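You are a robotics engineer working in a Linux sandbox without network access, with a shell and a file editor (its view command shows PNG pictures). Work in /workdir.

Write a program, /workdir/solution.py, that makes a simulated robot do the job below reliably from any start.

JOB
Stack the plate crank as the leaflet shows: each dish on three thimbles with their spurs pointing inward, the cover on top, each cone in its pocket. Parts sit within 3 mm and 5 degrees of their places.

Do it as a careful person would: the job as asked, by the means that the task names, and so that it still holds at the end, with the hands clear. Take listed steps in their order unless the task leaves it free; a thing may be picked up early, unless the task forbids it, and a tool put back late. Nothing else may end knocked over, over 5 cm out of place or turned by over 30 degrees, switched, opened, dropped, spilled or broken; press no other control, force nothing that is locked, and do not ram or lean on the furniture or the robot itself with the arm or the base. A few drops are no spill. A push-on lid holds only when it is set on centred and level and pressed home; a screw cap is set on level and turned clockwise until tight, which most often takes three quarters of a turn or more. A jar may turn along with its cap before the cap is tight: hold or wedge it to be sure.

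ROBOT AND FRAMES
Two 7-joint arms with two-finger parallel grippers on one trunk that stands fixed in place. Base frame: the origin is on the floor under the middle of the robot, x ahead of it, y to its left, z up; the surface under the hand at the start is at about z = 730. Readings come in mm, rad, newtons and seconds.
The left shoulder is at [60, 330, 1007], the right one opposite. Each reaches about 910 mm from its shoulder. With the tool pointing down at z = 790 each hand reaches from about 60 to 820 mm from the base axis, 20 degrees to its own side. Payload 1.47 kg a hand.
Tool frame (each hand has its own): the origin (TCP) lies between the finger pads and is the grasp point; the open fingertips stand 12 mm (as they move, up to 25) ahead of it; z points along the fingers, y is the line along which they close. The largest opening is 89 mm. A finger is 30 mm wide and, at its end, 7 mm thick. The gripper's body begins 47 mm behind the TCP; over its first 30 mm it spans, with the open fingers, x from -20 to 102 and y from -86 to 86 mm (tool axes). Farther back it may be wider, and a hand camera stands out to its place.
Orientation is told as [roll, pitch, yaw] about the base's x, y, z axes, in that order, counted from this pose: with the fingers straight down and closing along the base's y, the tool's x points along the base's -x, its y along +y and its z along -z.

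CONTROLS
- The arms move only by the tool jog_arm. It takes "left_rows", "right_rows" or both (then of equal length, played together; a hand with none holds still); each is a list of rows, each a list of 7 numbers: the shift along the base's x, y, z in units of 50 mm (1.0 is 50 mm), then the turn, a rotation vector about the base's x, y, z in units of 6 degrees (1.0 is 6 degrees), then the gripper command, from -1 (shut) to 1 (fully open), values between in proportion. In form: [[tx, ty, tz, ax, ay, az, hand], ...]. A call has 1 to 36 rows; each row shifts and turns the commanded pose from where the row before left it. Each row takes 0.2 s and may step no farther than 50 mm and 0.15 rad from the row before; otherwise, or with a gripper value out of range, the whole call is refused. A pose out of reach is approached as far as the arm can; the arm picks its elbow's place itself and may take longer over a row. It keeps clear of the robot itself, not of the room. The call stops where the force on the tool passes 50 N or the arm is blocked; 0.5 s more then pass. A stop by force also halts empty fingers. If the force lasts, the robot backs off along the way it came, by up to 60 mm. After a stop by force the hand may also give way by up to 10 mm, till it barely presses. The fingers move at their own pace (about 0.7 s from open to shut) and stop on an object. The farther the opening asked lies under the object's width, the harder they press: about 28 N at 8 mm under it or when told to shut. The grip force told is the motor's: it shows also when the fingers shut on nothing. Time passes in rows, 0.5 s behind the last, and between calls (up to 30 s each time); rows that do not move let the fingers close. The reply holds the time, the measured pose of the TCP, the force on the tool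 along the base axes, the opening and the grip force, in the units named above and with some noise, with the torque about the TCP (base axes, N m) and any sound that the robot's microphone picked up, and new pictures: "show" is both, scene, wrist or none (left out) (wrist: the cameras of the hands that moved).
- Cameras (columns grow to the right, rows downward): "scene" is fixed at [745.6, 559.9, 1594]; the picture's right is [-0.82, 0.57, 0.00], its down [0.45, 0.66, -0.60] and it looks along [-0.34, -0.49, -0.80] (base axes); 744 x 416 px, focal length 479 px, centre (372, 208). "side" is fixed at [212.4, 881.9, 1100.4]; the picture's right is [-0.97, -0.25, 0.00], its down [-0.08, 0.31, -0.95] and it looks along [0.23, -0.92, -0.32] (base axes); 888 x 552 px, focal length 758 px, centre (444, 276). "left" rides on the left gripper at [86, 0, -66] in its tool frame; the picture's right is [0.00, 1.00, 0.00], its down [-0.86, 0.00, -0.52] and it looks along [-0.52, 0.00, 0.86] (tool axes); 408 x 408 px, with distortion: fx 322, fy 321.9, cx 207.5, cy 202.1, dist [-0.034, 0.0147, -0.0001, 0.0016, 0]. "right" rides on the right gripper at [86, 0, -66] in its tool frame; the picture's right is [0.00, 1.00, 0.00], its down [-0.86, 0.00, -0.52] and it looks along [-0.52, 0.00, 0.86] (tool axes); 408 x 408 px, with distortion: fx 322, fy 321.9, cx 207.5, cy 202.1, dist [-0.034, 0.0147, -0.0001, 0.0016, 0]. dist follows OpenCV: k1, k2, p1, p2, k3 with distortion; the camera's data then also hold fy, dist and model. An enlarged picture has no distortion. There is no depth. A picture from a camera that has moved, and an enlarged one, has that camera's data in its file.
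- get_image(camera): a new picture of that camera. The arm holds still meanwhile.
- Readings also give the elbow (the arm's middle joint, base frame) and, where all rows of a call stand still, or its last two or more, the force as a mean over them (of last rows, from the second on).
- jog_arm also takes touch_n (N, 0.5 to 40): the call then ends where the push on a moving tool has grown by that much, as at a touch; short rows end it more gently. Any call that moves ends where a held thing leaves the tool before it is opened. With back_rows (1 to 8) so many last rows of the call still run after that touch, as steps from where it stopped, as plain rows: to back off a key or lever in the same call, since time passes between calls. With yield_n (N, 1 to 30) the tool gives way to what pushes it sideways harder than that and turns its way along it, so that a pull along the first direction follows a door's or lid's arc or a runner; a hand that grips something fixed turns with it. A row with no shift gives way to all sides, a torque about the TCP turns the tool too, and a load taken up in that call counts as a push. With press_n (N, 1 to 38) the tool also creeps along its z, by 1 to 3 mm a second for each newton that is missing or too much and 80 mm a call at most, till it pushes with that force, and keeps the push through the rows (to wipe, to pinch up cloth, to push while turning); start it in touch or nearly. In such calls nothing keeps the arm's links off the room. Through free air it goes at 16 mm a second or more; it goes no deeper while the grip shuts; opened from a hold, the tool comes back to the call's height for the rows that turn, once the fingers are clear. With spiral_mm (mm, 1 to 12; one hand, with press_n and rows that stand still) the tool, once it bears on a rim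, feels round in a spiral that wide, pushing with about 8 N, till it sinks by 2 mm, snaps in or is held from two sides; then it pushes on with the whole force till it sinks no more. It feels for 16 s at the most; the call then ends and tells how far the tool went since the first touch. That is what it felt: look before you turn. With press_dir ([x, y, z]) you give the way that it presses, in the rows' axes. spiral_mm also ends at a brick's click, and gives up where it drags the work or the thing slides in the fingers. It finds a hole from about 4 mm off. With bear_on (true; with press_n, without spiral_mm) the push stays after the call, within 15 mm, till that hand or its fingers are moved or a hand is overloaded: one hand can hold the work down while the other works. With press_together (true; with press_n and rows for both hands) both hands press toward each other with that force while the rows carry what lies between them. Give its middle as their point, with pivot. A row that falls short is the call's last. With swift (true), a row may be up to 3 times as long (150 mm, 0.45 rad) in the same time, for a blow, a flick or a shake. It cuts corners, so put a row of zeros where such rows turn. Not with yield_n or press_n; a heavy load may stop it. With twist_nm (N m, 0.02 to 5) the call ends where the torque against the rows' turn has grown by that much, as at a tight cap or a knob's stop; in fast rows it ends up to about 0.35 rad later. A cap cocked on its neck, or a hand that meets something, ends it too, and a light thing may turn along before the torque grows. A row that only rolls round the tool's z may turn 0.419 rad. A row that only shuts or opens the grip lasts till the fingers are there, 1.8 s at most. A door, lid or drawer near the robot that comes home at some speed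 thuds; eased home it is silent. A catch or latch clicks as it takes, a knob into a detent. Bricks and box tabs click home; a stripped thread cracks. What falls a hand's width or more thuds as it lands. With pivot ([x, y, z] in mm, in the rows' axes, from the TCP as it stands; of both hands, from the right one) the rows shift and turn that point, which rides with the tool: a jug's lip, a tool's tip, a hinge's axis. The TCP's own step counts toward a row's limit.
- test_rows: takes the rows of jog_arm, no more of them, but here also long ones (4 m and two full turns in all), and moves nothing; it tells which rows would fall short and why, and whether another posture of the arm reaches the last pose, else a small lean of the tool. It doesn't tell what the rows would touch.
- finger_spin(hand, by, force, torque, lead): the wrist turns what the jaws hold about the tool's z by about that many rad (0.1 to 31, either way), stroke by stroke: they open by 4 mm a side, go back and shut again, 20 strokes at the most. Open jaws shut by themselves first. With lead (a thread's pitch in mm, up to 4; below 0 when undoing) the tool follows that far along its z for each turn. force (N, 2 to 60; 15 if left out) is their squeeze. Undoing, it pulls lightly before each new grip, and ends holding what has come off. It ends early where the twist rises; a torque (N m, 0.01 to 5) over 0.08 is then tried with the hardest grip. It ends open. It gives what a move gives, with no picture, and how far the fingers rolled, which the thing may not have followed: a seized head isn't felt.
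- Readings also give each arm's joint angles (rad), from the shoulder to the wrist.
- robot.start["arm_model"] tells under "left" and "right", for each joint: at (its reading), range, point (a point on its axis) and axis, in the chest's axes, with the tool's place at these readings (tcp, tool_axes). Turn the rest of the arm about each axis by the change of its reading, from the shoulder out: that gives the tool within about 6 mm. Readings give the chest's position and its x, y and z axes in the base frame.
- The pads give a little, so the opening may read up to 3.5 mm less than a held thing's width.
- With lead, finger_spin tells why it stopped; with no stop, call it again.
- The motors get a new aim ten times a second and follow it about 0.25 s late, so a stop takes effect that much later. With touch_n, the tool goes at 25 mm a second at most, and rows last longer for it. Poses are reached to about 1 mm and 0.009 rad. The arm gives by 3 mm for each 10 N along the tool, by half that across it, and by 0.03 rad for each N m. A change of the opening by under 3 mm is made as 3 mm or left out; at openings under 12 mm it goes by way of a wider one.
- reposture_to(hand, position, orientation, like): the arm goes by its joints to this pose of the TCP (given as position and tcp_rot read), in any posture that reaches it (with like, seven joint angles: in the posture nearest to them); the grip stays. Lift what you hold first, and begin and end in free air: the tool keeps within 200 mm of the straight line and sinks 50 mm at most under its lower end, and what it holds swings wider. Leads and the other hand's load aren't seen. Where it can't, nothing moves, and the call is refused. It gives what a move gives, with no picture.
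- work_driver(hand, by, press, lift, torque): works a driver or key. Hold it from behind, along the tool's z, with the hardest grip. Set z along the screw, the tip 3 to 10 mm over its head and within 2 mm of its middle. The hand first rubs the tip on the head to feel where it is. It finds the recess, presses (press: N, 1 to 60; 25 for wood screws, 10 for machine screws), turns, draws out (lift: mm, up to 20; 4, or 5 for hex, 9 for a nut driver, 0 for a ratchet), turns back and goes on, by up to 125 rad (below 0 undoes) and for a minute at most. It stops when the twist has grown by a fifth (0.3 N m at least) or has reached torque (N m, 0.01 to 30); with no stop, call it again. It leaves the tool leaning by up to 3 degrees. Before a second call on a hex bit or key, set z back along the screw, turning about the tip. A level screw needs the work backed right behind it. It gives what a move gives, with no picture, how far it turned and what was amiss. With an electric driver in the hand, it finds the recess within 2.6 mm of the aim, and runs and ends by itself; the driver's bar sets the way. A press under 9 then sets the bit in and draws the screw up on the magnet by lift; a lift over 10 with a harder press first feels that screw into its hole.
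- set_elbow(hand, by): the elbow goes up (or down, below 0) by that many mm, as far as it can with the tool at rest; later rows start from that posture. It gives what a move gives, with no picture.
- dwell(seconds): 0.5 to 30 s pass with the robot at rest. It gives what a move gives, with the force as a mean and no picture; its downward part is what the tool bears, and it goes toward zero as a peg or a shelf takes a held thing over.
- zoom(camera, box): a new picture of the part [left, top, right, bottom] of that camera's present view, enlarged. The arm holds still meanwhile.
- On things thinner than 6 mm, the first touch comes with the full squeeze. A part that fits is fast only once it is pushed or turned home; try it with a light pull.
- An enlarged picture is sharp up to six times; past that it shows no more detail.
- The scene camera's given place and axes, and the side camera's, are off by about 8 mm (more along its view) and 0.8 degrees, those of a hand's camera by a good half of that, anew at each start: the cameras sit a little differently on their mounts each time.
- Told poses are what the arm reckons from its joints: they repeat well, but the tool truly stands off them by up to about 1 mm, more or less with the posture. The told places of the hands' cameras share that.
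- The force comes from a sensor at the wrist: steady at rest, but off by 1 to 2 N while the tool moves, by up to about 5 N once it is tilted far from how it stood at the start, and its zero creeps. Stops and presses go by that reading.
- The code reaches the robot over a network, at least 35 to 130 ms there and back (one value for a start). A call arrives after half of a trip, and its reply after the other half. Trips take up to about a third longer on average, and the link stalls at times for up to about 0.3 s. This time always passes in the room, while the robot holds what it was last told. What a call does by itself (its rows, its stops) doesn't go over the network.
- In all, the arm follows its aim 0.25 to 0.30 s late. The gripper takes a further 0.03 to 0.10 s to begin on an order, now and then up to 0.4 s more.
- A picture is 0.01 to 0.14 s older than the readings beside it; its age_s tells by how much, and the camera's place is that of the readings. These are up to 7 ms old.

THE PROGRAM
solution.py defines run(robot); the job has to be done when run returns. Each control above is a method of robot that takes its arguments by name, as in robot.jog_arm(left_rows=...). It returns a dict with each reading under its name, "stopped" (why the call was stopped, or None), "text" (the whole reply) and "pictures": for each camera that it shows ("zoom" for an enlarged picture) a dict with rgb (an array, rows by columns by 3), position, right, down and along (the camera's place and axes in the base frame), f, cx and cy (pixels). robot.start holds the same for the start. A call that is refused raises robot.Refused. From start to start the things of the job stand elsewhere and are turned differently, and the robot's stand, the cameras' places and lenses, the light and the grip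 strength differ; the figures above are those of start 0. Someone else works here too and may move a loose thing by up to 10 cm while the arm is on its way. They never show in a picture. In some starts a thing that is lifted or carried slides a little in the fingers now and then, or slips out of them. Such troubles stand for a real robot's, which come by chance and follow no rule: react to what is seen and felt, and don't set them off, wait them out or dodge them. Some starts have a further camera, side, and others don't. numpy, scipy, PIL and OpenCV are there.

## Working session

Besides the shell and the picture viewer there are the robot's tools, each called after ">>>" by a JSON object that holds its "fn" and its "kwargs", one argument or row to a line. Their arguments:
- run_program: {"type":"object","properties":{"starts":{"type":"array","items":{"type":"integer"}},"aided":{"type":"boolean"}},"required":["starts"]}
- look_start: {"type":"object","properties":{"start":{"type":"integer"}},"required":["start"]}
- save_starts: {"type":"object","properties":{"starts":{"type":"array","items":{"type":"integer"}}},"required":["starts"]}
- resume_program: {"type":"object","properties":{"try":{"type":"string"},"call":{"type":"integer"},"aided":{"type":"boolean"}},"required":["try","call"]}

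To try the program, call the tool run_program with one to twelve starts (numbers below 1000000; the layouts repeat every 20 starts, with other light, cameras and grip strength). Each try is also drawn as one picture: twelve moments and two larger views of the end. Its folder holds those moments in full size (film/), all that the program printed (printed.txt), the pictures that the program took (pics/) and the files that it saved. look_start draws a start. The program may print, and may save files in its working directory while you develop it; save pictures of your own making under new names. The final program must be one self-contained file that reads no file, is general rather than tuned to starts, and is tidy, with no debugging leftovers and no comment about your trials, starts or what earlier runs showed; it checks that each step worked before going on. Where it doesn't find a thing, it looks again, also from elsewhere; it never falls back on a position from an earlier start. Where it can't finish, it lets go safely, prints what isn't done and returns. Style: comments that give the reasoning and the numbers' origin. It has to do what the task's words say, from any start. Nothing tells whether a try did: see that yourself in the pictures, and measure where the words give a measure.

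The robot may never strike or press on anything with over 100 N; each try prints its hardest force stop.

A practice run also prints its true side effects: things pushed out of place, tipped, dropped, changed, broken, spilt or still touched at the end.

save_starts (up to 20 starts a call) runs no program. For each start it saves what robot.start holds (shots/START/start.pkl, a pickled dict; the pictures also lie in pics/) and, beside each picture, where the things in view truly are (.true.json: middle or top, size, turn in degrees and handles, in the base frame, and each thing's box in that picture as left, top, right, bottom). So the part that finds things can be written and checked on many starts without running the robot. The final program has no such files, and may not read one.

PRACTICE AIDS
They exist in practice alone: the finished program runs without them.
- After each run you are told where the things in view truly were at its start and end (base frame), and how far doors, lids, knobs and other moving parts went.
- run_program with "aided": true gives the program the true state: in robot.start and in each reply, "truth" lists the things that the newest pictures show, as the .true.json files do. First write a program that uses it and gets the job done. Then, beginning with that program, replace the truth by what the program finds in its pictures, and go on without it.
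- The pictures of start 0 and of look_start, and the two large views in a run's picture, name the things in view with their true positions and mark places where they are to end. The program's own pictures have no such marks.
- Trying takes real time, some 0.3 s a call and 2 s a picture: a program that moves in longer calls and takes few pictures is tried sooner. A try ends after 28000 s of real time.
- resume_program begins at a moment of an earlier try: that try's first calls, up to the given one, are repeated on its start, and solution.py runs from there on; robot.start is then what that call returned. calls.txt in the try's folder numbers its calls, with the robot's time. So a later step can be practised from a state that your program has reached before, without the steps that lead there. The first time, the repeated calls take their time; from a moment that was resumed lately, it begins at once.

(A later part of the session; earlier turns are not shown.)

```bash
cd /workdir && cat src/40_hand.py src/50_bench.py
```

```text
# ----------------------------------------------------------------------------------------------
# Moving a hand
# ----------------------------------------------------------------------------------------------

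DOWN = np.diag([-1.0, 1.0, -1.0])       # the tool's axes at zero roll, pitch and yaw
OPEN = 89.0
WRIST = (0, 0, -247)                    # in the tool frame; the wrist's bend lies 76 mm to one side of this


class Trouble(Exception):
    """A step didn't work; the message says what was seen or felt."""


class Stuck(Exception):
    """The job can't go on."""


def tool_pose(at, yaw, lean=(0.0, 0.0, 0.0)):
    """Fingers down, turned by yaw about the vertical, then tipped by the rotation vector `lean`."""
    return pose(at, turn_by(lean) @ about('z', yaw) @ DOWN)


def yaw_and_lean(tool):
    axis = np.cross(-UP, tool[:3, 2])
    lean = axis * np.arctan2(norm(axis), -tool[2, 2]) / (norm(axis) + 1e-12)
    return yaw_of(turn_by(-lean) @ tool[:3, :3] @ DOWN), lean


class Hand:
    def __init__(self, robot, side):
        self.robot, self.side = robot, side
        self.sign = 1 if side == 'left' else -1
        start = robot.start
        self.shoulder = np.add(start['chest position'], start['arm_model'][side]['point'][1])
        self.offset = np.zeros(3)       # added to told positions, so that both arms agree on the base
        self.cast = np.zeros(2)         # of its camera's colours
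        self.command = 1.0              # the gripper's
        self.read(start)
        self.aim = self.pose            # the commanded pose, from which the next rows count
        self.lens = start['pictures'][side]
        self.told_mount = inv(self.pose) @ camera_pose(self.lens)
        self.mount, self.mount_doubt = self.told_mount, 4.0

    def read(self, reply):
        def own(name):
            return reply[f'{self.side}_{name}']
        turn = Rotation.from_euler('xyz', own('tcp_rot')).as_matrix() @ DOWN
        self.pose = pose(self.offset + own('position'), turn)
        self.opening, self.force = own('opening'), np.array(own('wrist_force'))
        self.last_joint, self.elbow = np.degrees(own('joint angles')[6]), np.array(own('elbow'))
        return reply['stopped']

    def shift(self, by):
        self.offset = self.offset + by
        self.pose, self.aim = pose(by) @ self.pose, pose(by) @ self.aim

    def bearing(self, at):
        return heading(at[:2] - self.shoulder[:2])

    def twist(self, tool):
        """The last joint's angle, near enough: 0 with the camera on the side away from the shoulder."""
        return wrap(yaw_and_lean(tool)[0] - self.bearing(tool[:3, 3]) - 180)

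    def stretch(self, tool):
        """From the shoulder to the wrist's bend."""
        x, y, z = moved(inv(tool), self.shoulder) - WRIST
        return np.hypot(np.hypot(x, y) - 76, z)

    def strain(self, tool):
        """How awkward a pose is for the arm: 0 for an easy one, infinite for one not to be tried."""
        twist, stretch = abs(self.twist(tool)), self.stretch(tool)
        lean = np.degrees(norm(yaw_and_lean(tool)[1]))
        # The last joint ends at 175 degrees, and the straight arm measures 649 mm.
        if twist > 152 or stretch > 635 or lean > 66:
            return np.inf
        return (max(0, twist - 90) / 50) ** 2 + (max(0, stretch - 540) / 70) ** 2 + (lean / 30) ** 2

    def path(self, start, goal, shares):
        """Poses on the straight way between two, never turning through the last joint's stop."""
        a, b = (np.r_[tool[:3, 3], self.twist(tool), yaw_and_lean(tool)[1]] for tool in (start, goal))
        if start is self.aim:
            # Close to the stop, only the joint's own reading tells which side of it the hand is on.
            a[3] = self.sign * self.last_joint + wrap(a[3] - self.sign * self.last_joint)
        states = [a + (b - a) * share for share in shares]
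        return [tool_pose(s[:3], s[3] + self.bearing(s) + 180, s[4:]) for s in states]

    def rows(self, goals, stride=45.0, turn=0.14):
        rows = []
        for start, goal in zip([self.aim] + goals, goals):
            def steps(shares):
                path = self.path(start, goal, shares)
                return np.array([step_between(*pair) for pair in zip(path, path[1:])])

            shift = norm(goal[:3, 3] - start[:3, 3])
            angle = 16 * norm(steps(np.linspace(0, 1, 17))[:, 3:], axis=1).max()
            # A short last step, 3 mm or one degree, lets the arm come to rest before the call ends.
            last = 1 / max(shift / min(3, stride), np.degrees(angle), 1)
            count = int(np.ceil(max(shift / stride, angle / turn) * (1 - last))) if last < 0.5 else 0
            shares = np.r_[np.linspace(0, 1 - last, count + 1), 1]
            rows += [[*step[:3] / 50, *np.degrees(step[3:]) / 6, self.command] for step in steps(shares)]
        return np.array(rows).tolist()

    def jog(self, rows, **options):
        for first in range(0, len(rows), 36):
            part = rows[first:first + 36]
            stopped = self.read(self.robot.jog_arm(**{f'{self.side}_rows': part}, **options))
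            for row in part:
                self.aim = nudged(self.aim, np.r_[np.multiply(row[:3], 50), np.radians(row[3:6]) * 6])
            # The arm rests up to 1 mm off its aim, anew after each move. Counting from the reading
            # would pass that on to the next move, so the reading only draws the aim toward it.
            miss = step_between(self.aim, self.pose)
            self.aim = nudged(self.aim, miss * (1 if stopped or norm(miss[:3]) > 2 or norm(miss[3:]) > 0.015 else 0.3))
            if stopped:
                return stopped
        return None

    def raise_elbow(self):
        """Over many moves the elbow drifts sideways, toward the wall and the first joint's stop."""
        wrist, elbow = moved(self.pose, WRIST) - self.shoulder, self.elbow - self.shoulder
        if abs(np.cross(wrist, elbow)[2]) > 60 * norm(wrist[:2]):
            self.read(self.robot.set_elbow(hand=self.side, by=400))
            self.aim = self.pose

    def can_follow(self, goals):
        reply = self.robot.test_rows(**{f'{self.side}_rows': self.rows(goals, 500, 0.8)[:36]})
        return not reply.get(f'{self.side} hand would fall short')

    def move(self, goal, opening=None, exact=True):
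        """A move through free air; the fingers go to `opening` on the way."""
        if opening is not None:
            self.set_command(opening)
        stopped = self.jog(self.rows([goal]))
        miss = step_between(self.pose, goal)
        if stopped or exact and (norm(miss[:3]) > 4 or norm(miss[3:]) > 0.04):
            raise Trouble(f'the {self.side} hand ended {norm(miss[:3]):.0f} mm from its goal'
                          f' ({stopped or "out of reach"})')

    def feel(self, goal, newtons, stride):
        """A slow move that ends at a touch; returns whether there was one."""
        return bool(self.jog(self.rows([goal], stride), touch_n=newtons))

    def set_command(self, opening):
        self.command = float(np.clip((opening + 0.6) / 44.8 - 1, -1, 1))     # a line through the readings

    def fingers(self, opening):
        self.set_command(opening)
        self.jog([[0.0] * 6 + [self.command]])

    def facing(self, point, distance, yaw, tip=0.0):
        """The tool pose that has the point in mid picture; tipped by 31 degrees, it looks straight down."""
        turn = about('z', yaw) @ DOWN @ about('y', tip)
        return pose(point - turn @ moved(self.told_mount, (0, 0, distance)), turn)

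    def look(self, points=None, margin=8.0):
        """A view of these points and `margin` mm round them, or the camera's whole view."""
        box = [0, 0, 408, 408]
        if points is not None:
            local = moved(inv(self.pose @ self.mount), points)
            depth = np.maximum(local[:, 2:], 30)
            lens = self.lens
            pixels = lens['f'] * local[:, :2] / depth + (lens['cx'], lens['cy'])
            low, high = np.clip(pixels.min(0), 0, 408), np.clip(pixels.max(0), 0, 408)
            # Enlarging past four times adds blur and grain rather than detail.
            half = int(np.clip((high - low).max() / 2 + margin * lens['f'] / depth.mean(), 51, 204))
            u, v = np.clip((low + high) / 2, half, 408 - half).astype(int).tolist()
            box = [u - half, v - half, u + half, v + half]
        return View(self, self.robot.zoom(camera=self.side, box=box)['pictures']['zoom'])


# ----------------------------------------------------------------------------------------------
# What lies where
# ----------------------------------------------------------------------------------------------

DISHES = ('blue', 'green', 'pink', 'white')     # from the bottom up, as in the leaflet's steps
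CONES = ('orange', 'yellow', 'purple')          # from left to right, seen from the rack's side
WORK_AREA = (170, 820), (-700, 560)             # the part of the table that the hands can reach
SMALL = ('thimble', 'cone')

# How to search for each kind: the cell's size (mm), the yaws to try, how many the kit has, their
# colours, and the share of matched edges above which a find is sure; clutter stays below that.
Search = collections.namedtuple('Search', 'cell yaws count colours share')
SEARCHES = {'dish': Search(2.5, [0], 4, DISHES, 0.4),
            'cover': Search(2.5, range(0, 120, 5), 1, (), 0.3),
            'cone': Search(1.5, range(0, 360, 15), 3, CONES, 0.15),
            'thimble': Search(1.5, range(0, 360, 15), 12, (), 0.27)}


def colour_of(thing, views):
    """The nearest of the colours that this kind comes in, or None if it looks like none of them."""
    patch = moved(thing.pose, ring(25, 5) if thing.kind == 'dish' else ring(3, 15))
    tints = np.vstack([view.tint(patch[None])[0][view.shows(patch)] for view in views])
    if not len(tints):
        return None
    off = {colour: off_colour(np.median(tints, axis=0), colour) for colour in SEARCHES[thing.kind].colours}
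    return min(off, key=off.get) if min(off.values()) < 1.5 else None


def find_one(kind, views, area, yaws, level, reach):
    """The best match for a large thing that lies level."""
    found = []
    for at in Plan(views, *area, 4.0).search(kind, UPRIGHT, yaws, 3, level):
        thing = Thing(kind, at)
        share, length = fit([thing], views, doubt(reach, 0.05, 0.02, 3), reach=reach)
        found.append((share * min(1, length / 500), thing))
    return max(found, key=lambda pair: pair[0], default=(0, None))


class Bench:
    """The things on the table."""

    def __init__(self):
        self.table = Thing('table', flat(z=TABLE_Z))
        self.board = self.leaflet = self.base = None
        self.stacked, self.loose = [], []
        self.mirages = []               # parts that seemed to show from afar, but not from close by

    @property
    def stack(self):
        return [self.base] + self.stacked

    def standing(self, but=None):
        """All that stands on the table and the board, and may hide a part."""
        return [t for t in (self.leaflet, *self.stack, *self.loose) if t is not None and t is not but]

    def move_stack(self, base_pose):
        motion = base_pose @ inv(self.base.pose)
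        for thing in self.stack:
            thing.pose = motion @ thing.pose

    def inside_board(self, points, far=0.0, right=0.0):
        """How far within the board's outline, widened on these two sides, the points lie."""
        local = (points[..., :2] - self.board.pose[:2, 3]) @ self.board.pose[:2, :2]
        half = self.board.shape.half[:2]
        return np.minimum(half + (far, 0) - local, half + (0, right) + local).min(-1)

    def level(self, points):
        """No part is under 12 mm wide, so one whose middle is this near to the board stands on it."""
        return np.where(self.inside_board(points) > -5, BOARD_Z, TABLE_Z)

    def settle(self, thing):
        """Lays a part level where it has to be so; returns how well its pose is then known."""
        yaw = 0.01 if thing.kind == 'dish' else 8
        spot, within = thing.spot, self.inside_board(thing.corners)
        if spot[2, 3] > BOARD_Z + 10:
            return doubt(2, 1, 2, yaw)
        overhangs = within.min() < -15 and within.max() > 0
        if tilt_of(spot) > 8 or overhangs and not (thing.kind in SMALL and thing.rest is UPRIGHT):
            return doubt(3, 3, 4, yaw)      # it may tip over the board's edge
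        thing.pose = flat(*spot[:2, 3], self.level(spot[:3, 3]), yaw_of(spot)) @ thing.rest
        return doubt(3, 0.7, 0.3, yaw)

    def gaps(self, shape, at, but=None):
        things = [t for t in (self.table, self.board, *self.standing(but)) if t is not None]
        return np.array([gap_between(shape, at, t.shape, t.pose) for t in things])

    def take_stock(self, views, area, fallen=True, leniency=1.0):
        """Finds the loose parts in this area afresh; the large ones first, as they rule out the rest."""
        (x0, x1), (y0, y1) = area
        self.loose = [t for t in self.loose if not (x0 < t.pose[0, 3] < x1 and y0 < t.pose[1, 3] < y1)]
        plans = {}
        for kind, how in SEARCHES.items():
            known = [t for t in self.stacked + self.loose if t.kind == kind and (t.sure or t.colour)]
            missing, colours = how.count - len(known), set(how.colours) - {t.colour for t in known}
            if missing <= 0:
                continue
            if how.cell not in plans:
                plans[how.cell] = Plan(views, (x0 - 50, x1 + 50), (y0 - 50, y1 + 50), how.cell)
            plan = plans[how.cell]
            # The table ends 45 mm before the board and 70 mm left of it.
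            ground = np.where(self.inside_board(plan.grid, 115, 115) > -35, self.level(plan.grid), np.nan)
            for thing in (self.leaflet, self.base):
                outline = np.rint((thing.corners[:, :2] - plan.grid[0, 0]) / plan.cell).astype(np.int32)
                cv2.fillConvexPoly(ground, cv2.convexHull(outline), np.nan)
            if kind == 'cone':
                ground[~plan.tinted(BOARD_Z + 8, colours)] = np.nan
            found = []
            for rest in RESTS[kind] if fallen else [UPRIGHT]:
                for at in plan.search(kind, rest, how.yaws, 2 * missing + 8, ground):
                    thing = Thing(kind, at)
                    if not self.overlaps(thing):
                        near = [t for t in self.standing() if apart(t.pose, at) < 150]
                        fit([thing], views, self.settle(thing), near, 2.5 * how.cell)
                        doubted = sum(t.rest is rest and norm(t.middle - thing.middle) < 12 for t in self.mirages)
                        found.append((evenly_matched(thing, views, near) * 0.6 ** doubted, thing))
            for share, thing in sorted(found, key=lambda pair: -pair[0]):
                thing.colour, thing.sure = colour_of(thing, views) if how.colours else None, share > how.share
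                if (missing and share > leniency * how.share and not self.overlaps(thing)
                        and (thing.colour in colours or not how.colours)):
                    self.loose.append(thing)
                    colours.discard(thing.colour)
                    missing -= 1

    def overlaps(self, thing):
        return any(gap_between(thing.shape, thing.pose, t.shape, t.pose) < -2.5 or norm(t.middle - thing.middle) < 8
                   for t in self.standing(thing))

    def free_spots(self, thing, near):
        """Level poses on the board, 70 mm apart, where a hand has room round this part; the nearest first."""
        spots = moved(self.board.pose, [(x, y, 0) for x in range(-125, 126, 25) for y in range(-400, 401, 25)])
        spots = spots[self.inside_board(spots) > thing.shape.half[:2].max() + 10]
        room = np.min([norm(spots[:, None, :2] - t.corners[::3, :2], axis=2).min(1) - 45 * (t is self.base)
                       for t in self.standing(thing)], axis=0) - thing.shape.half[:2].max()
        room[norm(spots[:, :2] - self.base.middle[:2], axis=1) < 150] = -100
        chosen = []
        for k in np.argsort(norm(spots[:, :2] - near[:2], axis=1) + 10 * np.maximum(0, 50 - room)):
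            if room[k] > 10 and all(norm(spots[k] - other) > 70 for other in chosen):
                chosen.append(spots[k])
        return [flat(x, y, BOARD_Z) for x, y, _ in chosen]
```

```bash
cd /workdir && cat src/60_grasps.py
```

```text
# ----------------------------------------------------------------------------------------------
# Choosing a grasp that suits both the place where a part lies and the place where it goes
# ----------------------------------------------------------------------------------------------

# tool: the tool's pose in the part's frame; width: what the jaws then hold; opening: before that.
Grasp = collections.namedtuple('Grasp', 'cost tool width opening')
Move = collections.namedtuple('Move', 'cost hand grasp start goal')


def grasps(point, azimuth, width, play, floor, top, leans, slides=(0,), cost=0.0):
    """Level jaws on an upright line through `point`, with the camera toward `azimuth`.

    The fingers reach down to the height `floor` and the gripped faces end at `top`. The hand may
    lean about the jaws' line, and the part may sit `slide` mm off the middle of the 31 mm pads.
    """
    for lean, slide in itertools.product(leans, slides):
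        turn = about('z', azimuth + 180) @ DOWN @ about('y', lean)
        height = floor + 15.5 * abs(turn[2, 0]) + slide * turn[2, 0]
        if top - height >= 4:
            lost = (height - floor) / (top - floor)
            yield Grasp(cost + 3 * lost + abs(slide) / 20, pose((*point, height) - turn @ (slide, 0, 25), turn),
                        width, width + 2 * play)


def placing_grasps():
    """Grasps that hold a part in a well-known pose and leave it free to go into its place."""
    table = collections.defaultdict(list)
    # A thimble: the tips stay 3 mm above the spur. With the spur about 60 degrees to one side, the
    # camera sees both it and the peg below; past 120 degrees the thimble hides it.
    for azimuth in range(-120, 121, 15):
        table['thimble'] += grasps((0, 0), azimuth, 22, 7, SPUR_TOP + 3, 29, (0, -15, 15, -30, 30),
                                   cost=((abs(azimuth) - 60) / 50) ** 2)
    # A dish is wider than the jaws open, so they pinch its wall. The flat inner pad meets it with
    # its edges, 37 mm from the middle, and the outer one at 45 mm.
    for azimuth in (-90, 90):
        table['dish'] += grasps((41, 0), azimuth, 8, 8, 7.5, 16.5, (0, -10, 10))
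    for azimuth in range(0, 360, 15):
        table['cover'] += grasps((0, 0), azimuth, 25.5, 7, 10.5, 25, (0, -15, 15))
    # A cone: by its foot, of which 9.5 mm stand out of the pocket. One pad lies on a slanted side
    # (16 degrees, as it settles in the pads) and the other on the far corner, or both on the parallel sides.
    leans, slides = (0, -8, 8, -15, 15, -22, 22, -30, 30), (0, -5, 5, -9, 9)
    for half_turn in (0, 180):
        for side in (-1, 1):
            table['cone'] += grasps((4.9, -side), half_turn + 16.1 * side, 21, 5, 7.5, 15.5, leans, slides)
        table['cone'] += grasps((0, 0), half_turn + 90, 16, 5, 7.5, 15.5, leans, slides)
    return table


def makeshift_grasps():
    """Grasps that only serve to bring a part to a spot where a placing grasp gets at it."""
    table = collections.defaultdict(list)
    # A cone whose foot is hemmed in: by its spire, one pad on a face and one on the far edge.
    for (point, azimuth), half_turn in itertools.product((((-1, 0), 90), ((1, -2), 31), ((1, 2), -31)), (0, 180)):
        table['cone'] += grasps(point, azimuth + half_turn, 9.5, 8, 19, 57, (0, -15, 15, -30, 30), cost=2.0)
    # A fallen part: across its axis, with the tips 2 mm above the ground and clear of the spur or
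    # the foot. A hand that leans toward the part's top can stand it up by leaning the other way;
    # with the camera underneath it can lean 35 degrees at most. In a tight spot: end to end.
    ways = (0, 0), (180, 0), (0, -28), (0, -35), (180, 55), (180, 62)
    for kind, width, heights in (('thimble', 22, (28, 28, 21, 18, 13, 12)), ('cone', 9.5, (34, 34, 32, 31, 27, 25))):
        for rest in RESTS[kind][1:]:
            own = [grasp for (azimuth, lean), height in zip(ways, heights)
                   for grasp in grasps(moved(rest, (0, 0, height))[:2], azimuth, width, 7, 2, 40, [lean])]
            own += [grasp for azimuth in (-90, 90)
                    for grasp in grasps((0, 0), azimuth, 2 * SHAPES[kind].half[2], 6, 2, 40, [0], (0, -9, 9), 2.0)]
            table[kind] += [grasp._replace(tool=inv(rest) @ grasp.tool) for grasp in own]
    return table


PLACING, MAKESHIFT = placing_grasps(), makeshift_grasps()
# Turns about its own axis that leave a part as it is: where it lies, and in its place. A dish's
# grip (its +x side) has to come down between two columns, which stand at 60, 180 and 300 degrees.
ALIKE = {'dish': range(0, 360, 15)}
ALIKE_IN_PLACE = {'dish': (0, 120, 240), 'cover': (0, 120, 240)}


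def crowding(bench, tool, opening, but, room=4.0):
    """How tight it is for a hand that comes straight down to this pose; infinite if it can't."""
    if bench.inside_board(moved(tool, WRIST)) < -170:       # the wall is 300 mm from the board
        return np.inf
    shape = hand_shape(round(opening))
    # Heights are known better than outlines, so 3 mm less room will do underneath.
    gaps = bench.gaps(shape, lifted(tool, 3), but)
    for height in (20, 45, 80):
        if gaps.min() >= room:
            gaps = np.minimum(gaps, bench.gaps(shape, lifted(tool, height), but))
    return np.sum((np.maximum(0, 14 - gaps) / 6) ** 2) if gaps.min() >= room else np.inf


def choose_move(bench, hands, thing, offered, goals, shunned, reaches):
    """The easiest way to take a part to one of the goals with one of the offered grasps, or None.

    `hands` and `goals` pair each with a cost of its own; `shunned` are tool poses that have failed.
    """
    starts = [thing.pose @ flat(yaw=yaw) for yaw in ALIKE.get(thing.kind, [0])]
    options = []
    for (cost, hand), grasp in itertools.product(hands, offered):
        # The jaws' line has to be about level at both ends, or one finger meets the ground first.
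        takes, puts = ([(extra + hand.strain(at @ grasp.tool), at) for extra, at in end
                        if abs((at @ grasp.tool)[2, 1]) < 0.4] for end in ([(0, at) for at in starts], goals))
        options += [Move(cost + grasp.cost + a + b, hand, grasp, start, goal)
                    for (a, start), (b, goal) in itertools.product(takes, puts) if a + b < np.inf]
    options.sort(key=lambda move: move.cost)
    known, out_of_reach = {}, collections.defaultdict(set)

    def tightness(move, at):
        key = id(at), id(move.grasp)
        if key in out_of_reach[move.hand]:
            return np.inf
        if key not in known:
            tool = at @ move.grasp.tool
            repeats = sum(np.all(np.abs(step_between(tool, bad)) < doubt(12, 12, 10, 20)) for bad in shunned)
            known[key] = crowding(bench, tool, move.grasp.opening, thing) + 2 * repeats
        # Where an arm has fallen short, the like poses will mostly be out of its reach as well.
        return known[key] + 0.3 * len(out_of_reach[move.hand])

    for _ in range(20):
        # The room round the hand is slow to work out, so only for options that may still win.
        best, least = None, np.inf
        for move in options:
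            cost = move.cost
            if cost >= least:
                break
            cost += tightness(move, move.start)
            if cost < least and cost + tightness(move, move.goal) < least:
                best, least = move, cost + tightness(move, move.goal)
        if best is None:
            return None
        take, put = best.start @ best.grasp.tool, best.goal @ best.grasp.tool
        way = [lifted(take, 100), take, lifted(take, 100), lifted(put, 60), put]
        if not reaches or reaches(best.hand, way):
            return best._replace(cost=least)
        end = best.goal if reaches(best.hand, way[:2]) else best.start
        out_of_reach[best.hand].add((id(end), id(best.grasp)))
    return None
```

```bash
cd /workdir && cat src/70_job.py
```

```text
# ----------------------------------------------------------------------------------------------
# The job
# ----------------------------------------------------------------------------------------------

HOVER = 45.0        # parts and places are looked at from this height over the final pose
# How far a part goes down in touch with others: a peg, the columns round a dish, a pocket.
TRAVEL_IN = {'thimble': 9.0, 'dish': 30.0, 'cover': 9.0, 'cone': 6.0}
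# How much lower a part may hang after sliding in the fingers; a dish then tips about its wall.
SAG = {'thimble': 8.0, 'dish': 35.0, 'cover': 8.0, 'cone': 8.0}


def leaflet_steps():
    """Each part in the leaflet's order, with its place in the base's frame."""
    for tier, colour in enumerate(DISHES):
        z = PLATE_TOP + tier * TIER
        for x, y, _ in COLUMNS:
            yield Thing('thimble', flat(x, y, z, heading((-x, -y))))
        yield Thing('dish', flat(z=z + SPUR_TOP), colour)
    yield Thing('cover', flat(z=PLATE_TOP + len(DISHES) * TIER))
    for (x, y, _), colour in zip(POCKETS, CONES):
        yield Thing('cone', flat(x, y, PLATE_TOP), colour)


def levelled(at):
    return flat(*at[:2, 3], BOARD_Z, yaw_of(at))


def best_fit(thing, starts, views, spread, others, reach, axes=np.eye(3), penalty=lambda at: 0.0):
    """Fits from each start and keeps the best; the first is the likeliest and wins near ties."""
    results = []
    for k, start in enumerate(starts):
        trial = thing.at(start)
        share, length = fit([trial], views, spread, others, reach, axes)
        results.append((share * min(1, length / 60) + 0.02 * (k == 0) - penalty(trial.pose), trial.pose))
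    share, thing.pose = max(results, key=lambda result: result[0])
    return share


class Job:
    def __init__(self, robot):
        self.right, self.left = Hand(robot, 'right'), Hand(robot, 'left')
        self.hand = self.left           # the one at work; the other one waits at its own side
        self.bench = Bench()
        self.held = None                # the part in the hand, with its pose in the tool frame
        self.width = 0.0                # of the held part between the jaws
        self.attempt = None             # the tool pose that is being tried
        self.shunned = []               # those that have failed in this step

    # ---- Getting about ----

    def travel(self, goal, opening=None, exact=True):
        """Up, across and down, crossing as low as keeps hand and load 20 mm from everything."""
        hand = self.hand
        bodies = [(hand_shape(round(max(hand.opening, opening or 0))), np.eye(4))]
        if self.held:
            bodies += [(self.held.shape, pose((0, 0, sag)) @ self.held.pose) for sag in (0, SAG[self.held.kind])]
        lowest = max(hand.pose[2, 3], goal[2, 3])
        for height in lowest + np.arange(0, 300, 25) if self.bench.base else [lowest]:
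            up, over = lifted(hand.pose, height - hand.pose[2, 3]), lifted(goal, height - goal[2, 3])
            count = 2 + int(apart(up, over) / 25 + abs(hand.twist(up) - hand.twist(over)) / 15)
            if not self.bench.base or all(self.bench.gaps(shape, tool @ at).min() >= 20 for shape, at in bodies
                                          for tool in hand.path(up, over, np.linspace(0, 1, count))):
                break
        if up[2, 3] > hand.pose[2, 3] + 3:
            hand.move(up, exact=False)
        hand.raise_elbow()
        if over[2, 3] > goal[2, 3] + 3:
            hand.move(over, opening, exact)
            hand.raise_elbow()
        hand.move(goal, opening, exact)

    def park(self):
        at = np.array([350.0, 470.0 * self.hand.sign, 1000.0])
        if norm(self.hand.pose[:3, 3] - at) > 30:
            self.travel(tool_pose(at, self.hand.bearing(at) + 180), exact=False)

    def use(self, hand):
        if hand is not self.hand:
            self.park()
            self.hand = hand

    def look_down(self, x, y, height=350.0):
        self.travel(self.hand.facing((x, y, BOARD_Z), height, 180, 31), None if self.held else OPEN, exact=False)
        return self.hand.look()

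    # ---- Finding things ----

    def sweep(self, hand, shift=0.0):
        """Views from 350 mm, 440 mm wide: most of this hand's side of the table shows in two or more."""
        self.use(hand)
        ys = (-40, -260, -480) if hand is self.right else (370, 150)
        return [self.look_down(x + shift / 2, y + shift)
                for k, y in enumerate(ys) for x in (370, 600)[::-1 if k % 2 else 1]]

    def views_round(self, point):
        x, y = np.clip(point[0], 320, 620), point[1]
        return [self.look_down(x + dx, y + dy, 330) for dx, dy in ((-40, -70), (60, 0), (-40, 70))]

    def calibrate(self):
        """Ties this hand and its camera to the base: by one touch, and by views from four sides."""
        hand, base = self.hand, self.bench.base
        middle = base.pose[:3, 3]
        plate = tool_pose(middle + (0, 0, PLATE_TOP + fingertips(0)), hand.bearing(middle) + 60)
        self.travel(lifted(plate, 60), 0)
        hand.move(lifted(plate, 10))
        touched = hand.feel(lifted(plate, -8), 3, 1.5)
        error = plate[2, 3] - hand.pose[2, 3]
        hand.move(lifted(plate, 60))
        if not touched or abs(error) > 4:
            raise Trouble('the base is not where it was seen')
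        hand.shift((0, 0, error))
        views = []
        for twist, distance in ((-140, 270), (-60, 210), (60, 270), (140, 210)):
            tool = hand.facing(moved(base.pose, (20, 0, PLATE_TOP)), distance, hand.bearing(middle) + 180 + twist)
            self.travel(tool, OPEN, exact=False)
            views.append(hand.look())
        seen = base.at(base.pose)
        fit([seen], views, doubt(15, 0.05, 0.05, 4), reach=12, calibrate=True)
        if min(fit([seen.at(seen.pose)], [view], doubt(0.5, 0.5, 0.1, 0.2), reach=1)[0] for view in views) < 0.4:
            hand.mount = hand.told_mount
            raise Trouble('the views of the base disagree')
        hand.mount_doubt = 1.0
        rack = moved(seen.pose, [[(98, y, 21) for y in range(-60, 61, 5)]])
        hand.cast = hand.cast + np.median(np.vstack([view.tint(rack)[0] for view in views]), 0) - TINTS['ceramic']
        # Each arm's told positions are up to about 1 mm off; the second one adopts the first one's.
        if hand is self.left and apart(seen.pose, base.pose) < 5:
            hand.shift(base.pose[:3, 3] - seen.pose[:3, 3])
        else:
            base.pose = levelled(seen.pose)

    def find_base(self, views):
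        """Before calibration the camera may be 15 mm off along its view, hence three heights."""
        share, base = max((find_one('base', views, WORK_AREA, range(0, 360, 5), BOARD_Z + dz, 8)
                           for dz in (0, -12, 12)), key=lambda found: found[0])
        if share < 0.3:
            raise Trouble("the base doesn't show")
        self.bench.base = self.bench.base or base
        self.bench.move_stack(levelled(base.pose))

    def survey(self):
        bench, views = self.bench, []
        for hand in (self.right, self.left):
            views += self.sweep(hand)
            for shift in (0, 60, -60, 30):
                try:
                    if not bench.base:
                        self.find_base(self.sweep(hand, shift) if shift else views)
                    elif shift:
                        self.find_base(self.views_round(bench.base.middle + (shift / 2, 0, 0)))
                    self.calibrate()
                    break
                except Trouble as trouble:
                    print(f'Looking again: {trouble}.')
            else:
                raise Stuck("the base can't be found")
            if hand is self.right:
                y = bench.base.pose[1, 3]
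                self.travel(hand.facing((750, y - 90, 860), 420, hand.bearing((500, y)) - 35, -12), exact=False)
                facing_leaflet = hand.look()
        share, bench.board = find_one('board', views, WORK_AREA, np.arange(-9, 9.1, 0.75), TABLE_Z, 8)
        if share < 0.3:
            raise Trouble("the board doesn't show")
        _, bench.leaflet = find_one('leaflet', [facing_leaflet], ((500, 1050), (-450, 350)), np.arange(-15, 15.1, 1.5),
                                    TABLE_Z, 15)
        bench.take_stock(views, WORK_AREA, fallen=False, leniency=0.65)

    def look_round(self, point):
        """A part isn't where it was: it may have been moved by 100 mm, or have fallen near here."""
        self.bench.take_stock(self.views_round(point), [(middle - 150, middle + 150) for middle in point[:2]])

    def candidates(self, wanted):
        """The parts that would do. The nearest to the stack go first, while the stack is still low."""
        for shift in (0, 70, -70, None):
            parts = [t for t in self.bench.loose if (t.kind, t.colour) == (wanted.kind, wanted.colour)]
            if parts:
                return sorted(parts, key=lambda t: (not t.sure, apart(t.pose, self.bench.base.pose)))
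            if shift is not None:
                views = self.sweep(self.right, shift) + self.sweep(self.left, shift)
                self.bench.take_stock(views, WORK_AREA, leniency=0.65)
        raise Stuck(f'no {wanted} can be found')

    def look_aslant(self, thing, twist):
        """A view of a part from one side, from as near as the hand has room."""
        hand = self.hand
        for distance in (170, 220, 270, 330):
            tool = hand.facing(thing.middle, distance, hand.bearing(thing.middle) + 180 + twist)
            if crowding(self.bench, tool, 40, None, 15) < np.inf:
                break
        self.travel(tool, 40, exact=False)
        return hand.look(thing.corners, 20)

    def sight(self, thing, grasp):
        """Measures a loose part from close by. How it is turned may have been misjudged from afar."""
        if thing.rest is UPRIGHT:
            self.travel(lifted(thing.pose @ grasp.tool, HOVER), grasp.opening)
            views, spread = [self.hand.look(thing.corners, 14)], self.bench.settle(thing)
            starts = [thing.pose @ flat(yaw=yaw) for yaw in (range(0, 360, 20) if thing.kind in SMALL else [0])]
        else:
            # A fallen part may be propped on something, and it takes two views to tell its height.
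            views, spread = [self.look_aslant(thing, twist) for twist in (-110, 110)], doubt(3, 4, 6, 8)
            starts = [thing.pose] + [thing.spot @ pose(turn=about('z', yaw) @ about('y', slope)) @ rest
                                     for yaw in (0, 180) for slope in (0, -15, 15) for rest in RESTS[thing.kind][1:]]
        if best_fit(thing, starts, views, spread, self.bench.standing(thing), 6) < 0.42:
            self.bench.loose.remove(thing)
            self.bench.mirages.append(thing.at(starts[0]))
            self.look_round(thing.middle)
            raise Trouble(f"the {thing} isn't where it was seen")

    def measure_stack(self, view, others):
        """The base's pose as this view has it, which takes out the arm's error in this posture."""
        stack = [thing.at(thing.pose) for thing in self.bench.stack]
        share, length = fit(stack, [view], doubt(1.2, 0.7, 0.05, 0.4), others, 3)
        if share < 0.3 or length < 60:
            self.find_base(self.views_round(self.bench.base.middle))
            raise Trouble("the stack isn't where it was seen")
        if apart(stack[0].pose, self.bench.base.pose) > 2 or abs(step_between(self.bench.base.pose, stack[0].pose)[5]) > 0.025:
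            # More than the arm's error: the base has been nudged, so the old pose is no guide.
            fit(stack, [view], doubt(3, 0.7, 0.05, 1.5), others, 4)
            self.bench.move_stack(levelled(stack[0].pose))
        return stack

    # ---- Handling parts ----

    def reaches(self, hand, poses):
        self.use(hand)                  # or the other arm might count as being in the way
        return hand.can_follow(poses)

    def plan(self, thing, goals, placing, check_reach=True):
        hands = [(0.0 if hand is self.hand else 0.7, hand) for hand in (self.right, self.left)]
        offered = PLACING[thing.kind] + ([] if placing else MAKESHIFT[thing.kind])
        return choose_move(self.bench, hands, thing, offered, goals, self.shunned, check_reach and self.reaches)

    def plan_stop(self, thing, goals):
        """A move that stands the part up in a free spot, or else lays it so that this can be done next."""
        between = (thing.pose[:3, 3] + self.bench.base.pose[:3, 3]) / 2
        self.bench.loose.remove(thing)
        try:
            spots = self.bench.free_spots(thing, between)
            for rest, spot in itertools.product([UPRIGHT] + [thing.rest] * (thing.rest is not UPRIGHT), spots):
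                turned = [spot @ flat(yaw=yaw) for yaw in range(0, 360, 30)]
                if not self.plan(thing, [(0, at @ rest) for at in turned], False, False):
                    continue
                onward = goals if rest is UPRIGHT else [(0, at) for at in turned]
                moves = [(self.plan(thing.at(at @ rest), onward, rest is UPRIGHT, False), at @ rest) for at in turned]
                move = self.plan(thing, [(move.cost, stop) for move, stop in moves if move], False)
                if move and self.plan(thing.at(move.goal), onward, rest is UPRIGHT):
                    return move
        finally:
            self.bench.loose.append(thing)
        return None

    def choose(self, parts, goals):
        """The first part that the hands can take, the move, and whether it ends in the part's place."""
        for thing in parts:
            move = thing.rest is UPRIGHT and self.plan(thing, goals, True)
            if move:
                return thing, move, True
            move = self.plan_stop(thing, goals)
            if move:
                return thing, move, False
        self.look_round(parts[0].middle)
        raise Trouble(f'the hands have no way to take the {parts[0]}')

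    def take(self, parts, goals):
        """Picks one of the parts up; returns the pose to take it to, and whether that is its place."""
        for _ in range(4):
            thing, move, direct = self.choose(parts, goals)
            self.use(move.hand)
            hand, grasp, thing.pose = move.hand, move.grasp, move.start
            self.sight(thing, grasp)
            tool = thing.pose @ grasp.tool
            if (np.all(np.abs(step_between(move.start, thing.pose)) < doubt(5, 5, 6, 10))
                    and crowding(self.bench, tool, grasp.opening, thing, 3) < np.inf):
                break
        else:
            raise Trouble(f"the {thing} doesn't show the same way twice")
        self.attempt = tool
        if thing.rest is not UPRIGHT:
            self.travel(lifted(tool, HOVER), grasp.opening)
        hand.move(lifted(tool, HOVER - 8))
        if hand.feel(tool, 5, 3) and hand.pose[2, 3] > tool[2, 3] + 2:
            raise Trouble(f'the fingers met something {hand.pose[2, 3] - tool[2, 3]:.0f} mm above the {thing}')
        hand.fingers(0)
        self.width = grasp.width
        if not self.gripping():
            width = hand.opening
            hand.fingers(grasp.opening)
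            raise Trouble(f'the jaws closed to {width:.0f} mm on the {thing}')
        self.bench.loose.remove(thing)
        self.held = thing.at(inv(hand.pose) @ thing.pose)
        self.held.pose[1, 3] = inv(grasp.tool)[1, 3]        # the jaws centre what they grip
        self.attempt = None
        hand.move(lifted(hand.pose, 25))
        self.attempt = move.goal @ grasp.tool
        return move.goal, direct

    def gripping(self):
        """The pads give, so the opening may read up to 3.5 mm under the part's width."""
        return -4.5 < self.hand.opening - self.width < 3

    def measure_held(self, view):
        """Where the part sits in the fingers now: it may have shifted in them since it was taken."""
        tool = view.tool
        thing = self.held.at(tool @ self.held.pose)
        spin = {'dish': 0.01, 'cone': 0.6}.get(thing.kind, 4)
        spread = np.r_[1.5, 0.8, 1, np.radians([0.7, 2, spin])]
        share = best_fit(thing, [thing.pose], [view], spread, (), 3, tool[:3, :3])
        strayed = norm(step_between(self.held.pose, inv(tool) @ thing.pose)[:5] / spread[:5]) > 2.5

        def unlikeliness(at):
            """A part slides out of the pads more readily than across them or round in them."""
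            step = step_between(inv(tool) @ thing.pose, inv(tool) @ at)
            return 0.012 * norm(step[:2]) + 0.003 * abs(step[2]) + 0.012 * np.degrees(norm(step[3:]))

        # A slide keeps to the plane of the pads. The farther it would be, the clearer it has to show.
        slid = thing.at(thing.pose)
        starts = [tool @ pose((x, 0, z + 15), about('y', angle)) @ pose((0, 0, -15)) @ self.held.pose
                  for x, z, angle in itertools.product((0, -6, 6), (0, 4, 8), (0, -12, 12))]
        gain = best_fit(slid, starts, [view], spread * (3, 1, 4, 1, 4, 2), (), 5, tool[:3, :3], unlikeliness) - share
        if gain > 0.03 * (not strayed):
            thing.pose = slid.pose
            share = best_fit(thing, [thing.pose], [view], spread, (), 2, tool[:3, :3])
        if share < 0.3:
            raise Trouble(f"the {thing} doesn't show properly in the fingers")
        self.held.pose = inv(tool) @ thing.pose
        return thing

    def aim(self, goal):
        """From above the goal, measures part and stack in one view; returns the goal and the tool's pose."""
        hand = self.hand
        place = inv(self.bench.base.pose) @ goal
        tool = goal @ inv(self.held.pose)
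        for _ in range(4):
            above = lifted(tool, HOVER)
            if apart(above, hand.pose) < 25:
                hand.move(above)
            else:
                self.travel(above)
            view = hand.look(np.vstack([moved(hand.pose, self.held.corners), self.held.at(goal).corners]), 22)
            thing = self.measure_held(view)
            goal = self.measure_stack(view, [thing])[0].pose @ place
            before, tool = tool, goal @ inv(self.held.pose)
            on_bench = self.bench.base.pose @ place @ inv(self.held.pose)
            if crowding(self.bench, on_bench, self.width + 8, None, 1.5) == np.inf:
                raise Trouble(f'the {thing} has shifted too far in the fingers')
            if np.all(np.abs(step_between(before, tool)) < doubt(4, 4, 4, 6)):
                return goal, tool
        raise Trouble(f'the {self.held} keeps shifting in the fingers')

    def put(self, goal):
        """Lowers the held part till it is felt to rest at the right height, and lets go."""
        hand, kind = self.hand, self.held.kind
        for _ in range(3):
            seat, tool = self.aim(goal)
            hand.move(lifted(tool, TRAVEL_IN[kind] + 6))
            # The others are pushed home lightly. A dish is held by one side and would tip on its spurs.
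            touched = hand.feel(lifted(tool, 0.2 if kind == 'dish' else -2.5), 3, 1.5)
            # Caught on a peg's taper or a pocket's chamfer, a part is centred by a firmer push.
            if kind != 'dish' and 3 < hand.pose[2, 3] - tool[2, 3] < 7.5:
                hand.feel(lifted(tool, -4), 7, 1.5)
            if kind == 'cone' and 3 < hand.pose[2, 3] - tool[2, 3] < 7.5:       # on the rim: feel round
                hand.jog([[0.0] * 6 + [hand.command]] * 3, press_n=4, spiral_mm=2.5, press_dir=[0, 0, -1])
            if not self.gripping():
                raise Trouble(f'the {self.held} left the fingers')
            # Over half way in, a part that only rubs drops home once the fingers open.
            proud = touched * (hand.pose[2, 3] - tool[2, 3])
            if proud < 3:
                return self.let_go(seat)
            print(f'The {self.held} stopped {proud:.1f} mm above its seat; aiming again.')
        raise Trouble(f"the {self.held} won't go home")

    def set_down(self, stop):
        """Lets the held part go just above the board: a push could squeeze a cone's spire out of the pads."""
        tool = stop @ inv(self.held.pose)
        self.travel(lifted(tool, 12 + SAG[self.held.kind]))
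        self.hand.feel(lifted(tool, 1.8), 3, 2)
        if not self.gripping():
            raise Trouble(f'the {self.held} left the fingers')
        self.let_go(stop)

    def let_go(self, at):
        thing, self.held = self.held.at(at), None
        self.bench.loose.append(thing)
        self.hand.fingers(self.width + 10)
        self.hand.move(lifted(self.hand.pose, HOVER))
        return thing

    def check(self, thing, place):
        """Looks whether the part has stayed in its place, within 70 % of the 3 mm and 5 degrees allowed."""
        view = self.hand.look(thing.corners, 25)
        stack = self.measure_stack(view, [thing])
        goal = stack[0].pose @ place
        spin = 0.01 if thing.kind == 'dish' else 4
        share = best_fit(thing, [goal], [view], doubt(1.5, 0.8, 1.5, spin), stack, 3)
        error = step_between(goal, thing.pose)
        if share < 0.3 or norm(error[:3]) > 2.1 or np.degrees(norm(error[3:])) > 3:
            raise Trouble(f'the {thing} sits {norm(error[:3]):.1f} mm and {np.degrees(norm(error[3:])):.1f}'
                          f' degrees off its place (edges matched: {share:.0%})')
        self.bench.loose.remove(thing)
        self.bench.stacked.append(thing.at(self.bench.base.pose @ place))

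    def empty_hand(self):
        """What the hand still holds is set down on the board; what it has lost is looked for."""
        hand, held = self.hand, self.held
        if held and self.gripping():
            def awkwardness(stop):
                tool = stop @ inv(held.pose)
                cost = hand.strain(tool) + apart(tool, hand.pose) / 200 + 3 * (tilt_of(stop) > 45)
                return cost if cost == np.inf else cost + min(20, crowding(self.bench, tool, self.width + 10, None))

            spots = self.bench.free_spots(held, hand.pose[:3, 3])[:6]
            self.set_down(min((spot @ flat(yaw=yaw) @ rest for spot in spots for yaw in range(0, 360, 30)
                               for rest in RESTS[held.kind]), key=awkwardness))
        elif held:
            self.held = None
            self.look_round(hand.pose[:3, 3])

    def do_step(self, wanted):
        self.shunned = []
        for _ in range(12):
            self.attempt = None
            try:
                self.empty_hand()
                goals = [(0, self.bench.base.pose @ wanted.pose @ flat(yaw=yaw))
                         for yaw in ALIKE_IN_PLACE.get(wanted.kind, [0])]
                goal, direct = self.take(self.candidates(wanted), goals)
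                if direct:
                    place = inv(self.bench.base.pose) @ goal
                    return self.check(self.put(goal), place)
                self.set_down(goal)
            except Trouble as trouble:
                print(f'Trying again: {trouble}.')
                if self.attempt is not None:
                    self.shunned.append(self.attempt)
        raise Stuck(f"the {wanted} didn't get into its place")


def run(robot):
    job = Job(robot)
    steps = list(leaflet_steps())
    try:
        job.survey()
        for step in steps:
            job.do_step(step)
        print('The crank is stacked.')
    except (Trouble, Stuck, robot.Refused) as reason:
        print(f'Stopping: {reason}. Not done:', ', '.join(map(str, steps[len(job.bench.stacked):])))
    for finish in (job.empty_hand, job.park):
        try:
            finish()
        except (Trouble, robot.Refused) as reason:
            print(f'While clearing the hands: {reason}.')
```

```bash
cd /workdir && cat dev/debug.py dev/faults.py dev/sub.py dev/f.sh; ls runs | tail -15; cat /tmp/plan.py 2>/dev/null
```

```text
# ======== development hooks ========
import pickle, sys, time, builtins
_LOG=[]; _VIEWS=[]; _T=[0.0]; _TRUTH=[None]; _N=[0]; _OUT=[]
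def _d(*a): _OUT.append(f'[{_N[0]} {_T[0]:.0f}s] '+' '.join(str(x) for x in a))
_print=print
def print(*a): _print(f'[{_N[0]}]',*a); _d('!!',*a)
def _ps(T): return f'({T[0,3]:.1f},{T[1,3]:.1f},{T[2,3]:.1f}) y{yaw_of(T):.1f} t{tilt_of(T):.1f}'
def _st(s): return f'd({s[0]:.1f},{s[1]:.1f},{s[2]:.1f}|'+','.join(f'{a:.1f}' for a in np.degrees(s[3:]))+')'
class _Robot:
    def __init__(s,r): s._r=r; s.start=r.start; s.Refused=r.Refused
    def __getattr__(s,n):
        f=getattr(s._r,n)
        def g(**k):
            r=f(**k); _N[0]+=1; _T[0]=r.get('time_s',_T[0])
            if r.get('truth'): _TRUTH[0]=r['truth']
            if r.get('stopped') and 'spiral_mm' not in k and ('touch_n' not in k or 'touch' not in r['stopped']): _d('STOP',r['stopped'],[(r[h+'_position'],r[h+'_opening']) for h in('left','right') if h+'_rows' in k])
            if 'spiral_mm' in k: _d('SPIRAL',r['text'][r['text'].find('right_elbow'):].replace('\n',' ')[35:400])
            for key in r:
                if 'sound' in key or 'heard' in key: _d('SOUND',key,r[key])
                if 'fall short' in key: _d('short',str(r[key])[:170])
            return r
        return g
def _wrap(cls,name,after):
    f=getattr(cls,name) if cls else globals()[name]
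    def g(*a,**k):
        t=time.process_time(); r=f(*a,**k); after(r,time.process_time()-t,*a,**k); return r
    setattr(cls,name,g) if cls else globals().__setitem__(name,g)
def _look(v,t,h,*a,**k):
    v.n=len(_VIEWS); _VIEWS.append(dict(call=_N[0],f=v.f,centre=v.centre,told_tool=v.told_tool,opening=h.opening,side=h.side,mount=h.mount,told_mount=h.told_mount,offset=h.offset,cast=h.cast,truth=_TRUTH[0]))
_wrap(Hand,'look',_look)
def _bf(r,t,thing,starts,views,spread,others,*a,**k):
    who=sys._getframe(2).f_code.co_name; _d(' ',who,f'v{views[0].n}',thing,f'q{r:.2f}',_ps(thing.pose),_st(np.kron(np.eye(2),(a[1] if len(a)>1 else np.eye(3)).T)@step_between(starts[0],thing.pose)),f'n{len(starts)}')
    _LOG.append((who,views[0].n,r,[(thing.kind,thing.pose)],[(o.kind,o.pose) for o in others],starts[0]))
_wrap(None,'best_fit',_bf)
_fit=fit
def fit(things,views,spread,others=(),*a,**k):
    p=things[0].pose; r=_fit(things,views,spread,others,*a,**k); who=sys._getframe(1).f_code.co_name
    if who in('measure_stack','calibrate','<genexpr>','find_one','take_stock'):
        if who in('measure_stack','calibrate') or who=='find_one' and r[0]>.45: _d(' ',who,f'v{views[0].n}',things[0],f'q{r[0]:.2f} L{r[1]:.0f}',_ps(things[0].pose),_st(step_between(p,things[0].pose)))
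        if who=='measure_stack': _LOG.append((who,views[0].n,r[0],[(o.kind,o.pose) for o in things],[(o.kind,o.pose) for o in others],p))
    return r
_wrap(Hand,'feel',lambda r,t,h,goal,n,s,**k:_d('  feel',r,_st(step_between(goal,h.pose)),h.force,h.opening))
_wrap(Hand,'fingers',lambda r,t,h,o:_d('  fingers',o,h.opening,h.force))
def _plan(m,t,job,thing,goals,placing,chk=True):
    if not chk: return
    if m: _d('plan',thing,_ps(thing.pose),m.hand.side,f'cost {m.cost:.1f} to {_ps(m.goal)} L{np.degrees(norm(yaw_and_lean(m.start@m.grasp.tool)[1])):.0f}/{np.degrees(norm(yaw_and_lean(m.goal@m.grasp.tool)[1])):.0f} w{m.grasp.width} az{wrap(yaw_and_lean(m.grasp.tool)[0]-180):.0f} lean{np.degrees(np.arcsin(m.grasp.tool[2,0])):.0f} at{m.grasp.tool[:3,3].round()} tw {m.hand.twist(m.start@m.grasp.tool):.0f}/{m.hand.twist(m.goal@m.grasp.tool):.0f} {t:.1f}s')
    else: _d('plan',thing,_ps(thing.pose),'NONE',f'{t:.1f}s')
_wrap(Job,'plan',_plan)
_wrap(Bench,'take_stock',lambda r,t,b,*a,**k:_d('stock',f'{t:.0f}s',', '.join(f'{x} {x.pose[:3,3].round()}'+(f' t{tilt_of(x.pose):.0f}' if tilt_of(x.pose)>2 else '') for x in b.loose)))
_JOB=[]
_wrap(Job,'__init__',lambda r,t,j,*a:_JOB.append(j))
_run=run
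def run(robot):
    try: _run(_Robot(robot))
    finally:
        j=_JOB[0]; open('debug.txt','w').write('\n'.join(_OUT)+'\n')
        pickle.dump(dict(log=_LOG,views=_VIEWS,things=[(t.kind,t.colour,t.pose) for t in [j.bench.board]+j.bench.standing() if t]),open('debug.pkl','wb'))

# ======== development only: provoked faults ========
_all=list(leaflet_steps())
FAULTS=[]
def leaflet_steps():
    for k,f in PLAN:
        FAULTS[:]=[]; t=_all[k]
        if t.kind=='cover': t=t.at(flat(z=PLATE_TOP+TIER))
        t.faults=list(f); yield t
_ds=Job.do_step
def _do(job,w): FAULTS[:]=w.faults; _d('#### step',w,w.faults); return _ds(job,w)
Job.do_step=_do
_put=Job.put
def _fput(job,goal):
    if not FAULTS: return _put(job,goal)
    f=FAULTS.pop(0); h=job.hand
    if f[0]=='drop':   # ('drop', share of the way, extra tilt)
        tool=lifted(goal@inv(job.held.pose),HOVER); a=lifted(h.pose,tool[2,3]-h.pose[2,3]+10); h.move(a)
        mid=h.path(h.aim,lifted(tool,10),[f[1]])[0]; mid=mid@pose(turn=about('y',f[2])); h.move(mid,exact=False); h.fingers(job.width+20); h.fingers(0); raise Trouble('dropped on purpose')
    if f[0]=='misset':
        return _put(job,goal@flat(f[1],0,0,f[2]))
Job.put=_fput
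import glob
def sub(f,a,b):
    f=glob.glob(f'/workdir/src/{f}*.py')[0]; s=open(f).read(); assert s.count(a)==1,(f,a,s.count(a)); open(f,'w').write(s.replace(a,b))
#!/bin/bash
# f.sh RUN from to [width] [extra -v pattern]
awk -F'[][ ]' -v a=$2 -v b=$3 '$2>=a && $2<=b' /workdir/runs/$1*/debug.txt | grep -v "STOP.*as much" | grep -vE "${5:-zzzz}" | sed -E 's/^\[([0-9]+) [0-9]+s\] +/\1 /' | cut -c1-${4:-170}
024_start56
024_start57
024_start59
025_start28
025_start8
026_start60
026_start61
026_start62
026_start63
026_start65
026_start68
026_start69
026_start70
026_start88
026_start89
PLAN=[(0,[('drop',.3,30)]),(1,[('misset',0,10)]),(2,[('drop',.2,-25)]),(3,[('drop',.3,15)]),(16,[('drop',.2,15)]),(17,[('drop',.4,25)]),(18,[('drop',.4,-25)]),(19,[('drop',.5,20)])]
```

View /workdir/start0/pics/000_scene.png

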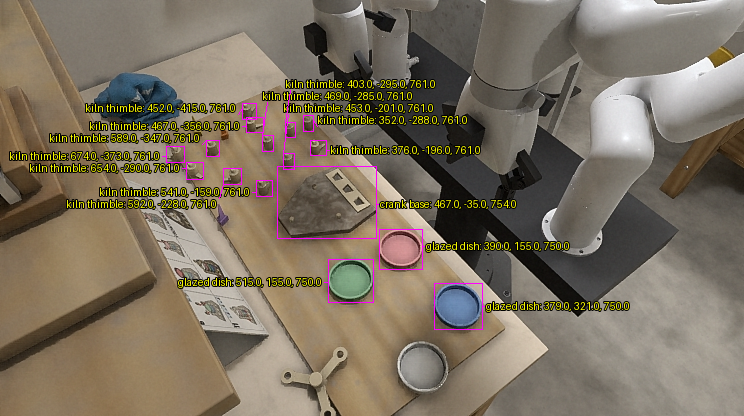

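```bash
cd /workdir && ls runs/026_start60 runs/026_start60/film; ls pics | head -50; cat runs/026_start60/printed.txt
```

```text
runs/026_start60:
calls.txt
debug.pkl
debug.txt
film
film.png
pics
printed.txt
solution.py

runs/026_start60/film:
00_0s.png
01_23s.png
02_67s.png
03_92s.png
04_134s.png
05_169s.png
06_236s.png
07_293s.png
08_366s.png
09_451s.png
10_627s.png
11_725s.png
a.png
b.png
c.png
d.png
leaf.png
m.png
m0.png
m10.png
o.png
[460] The crank is stacked.
```

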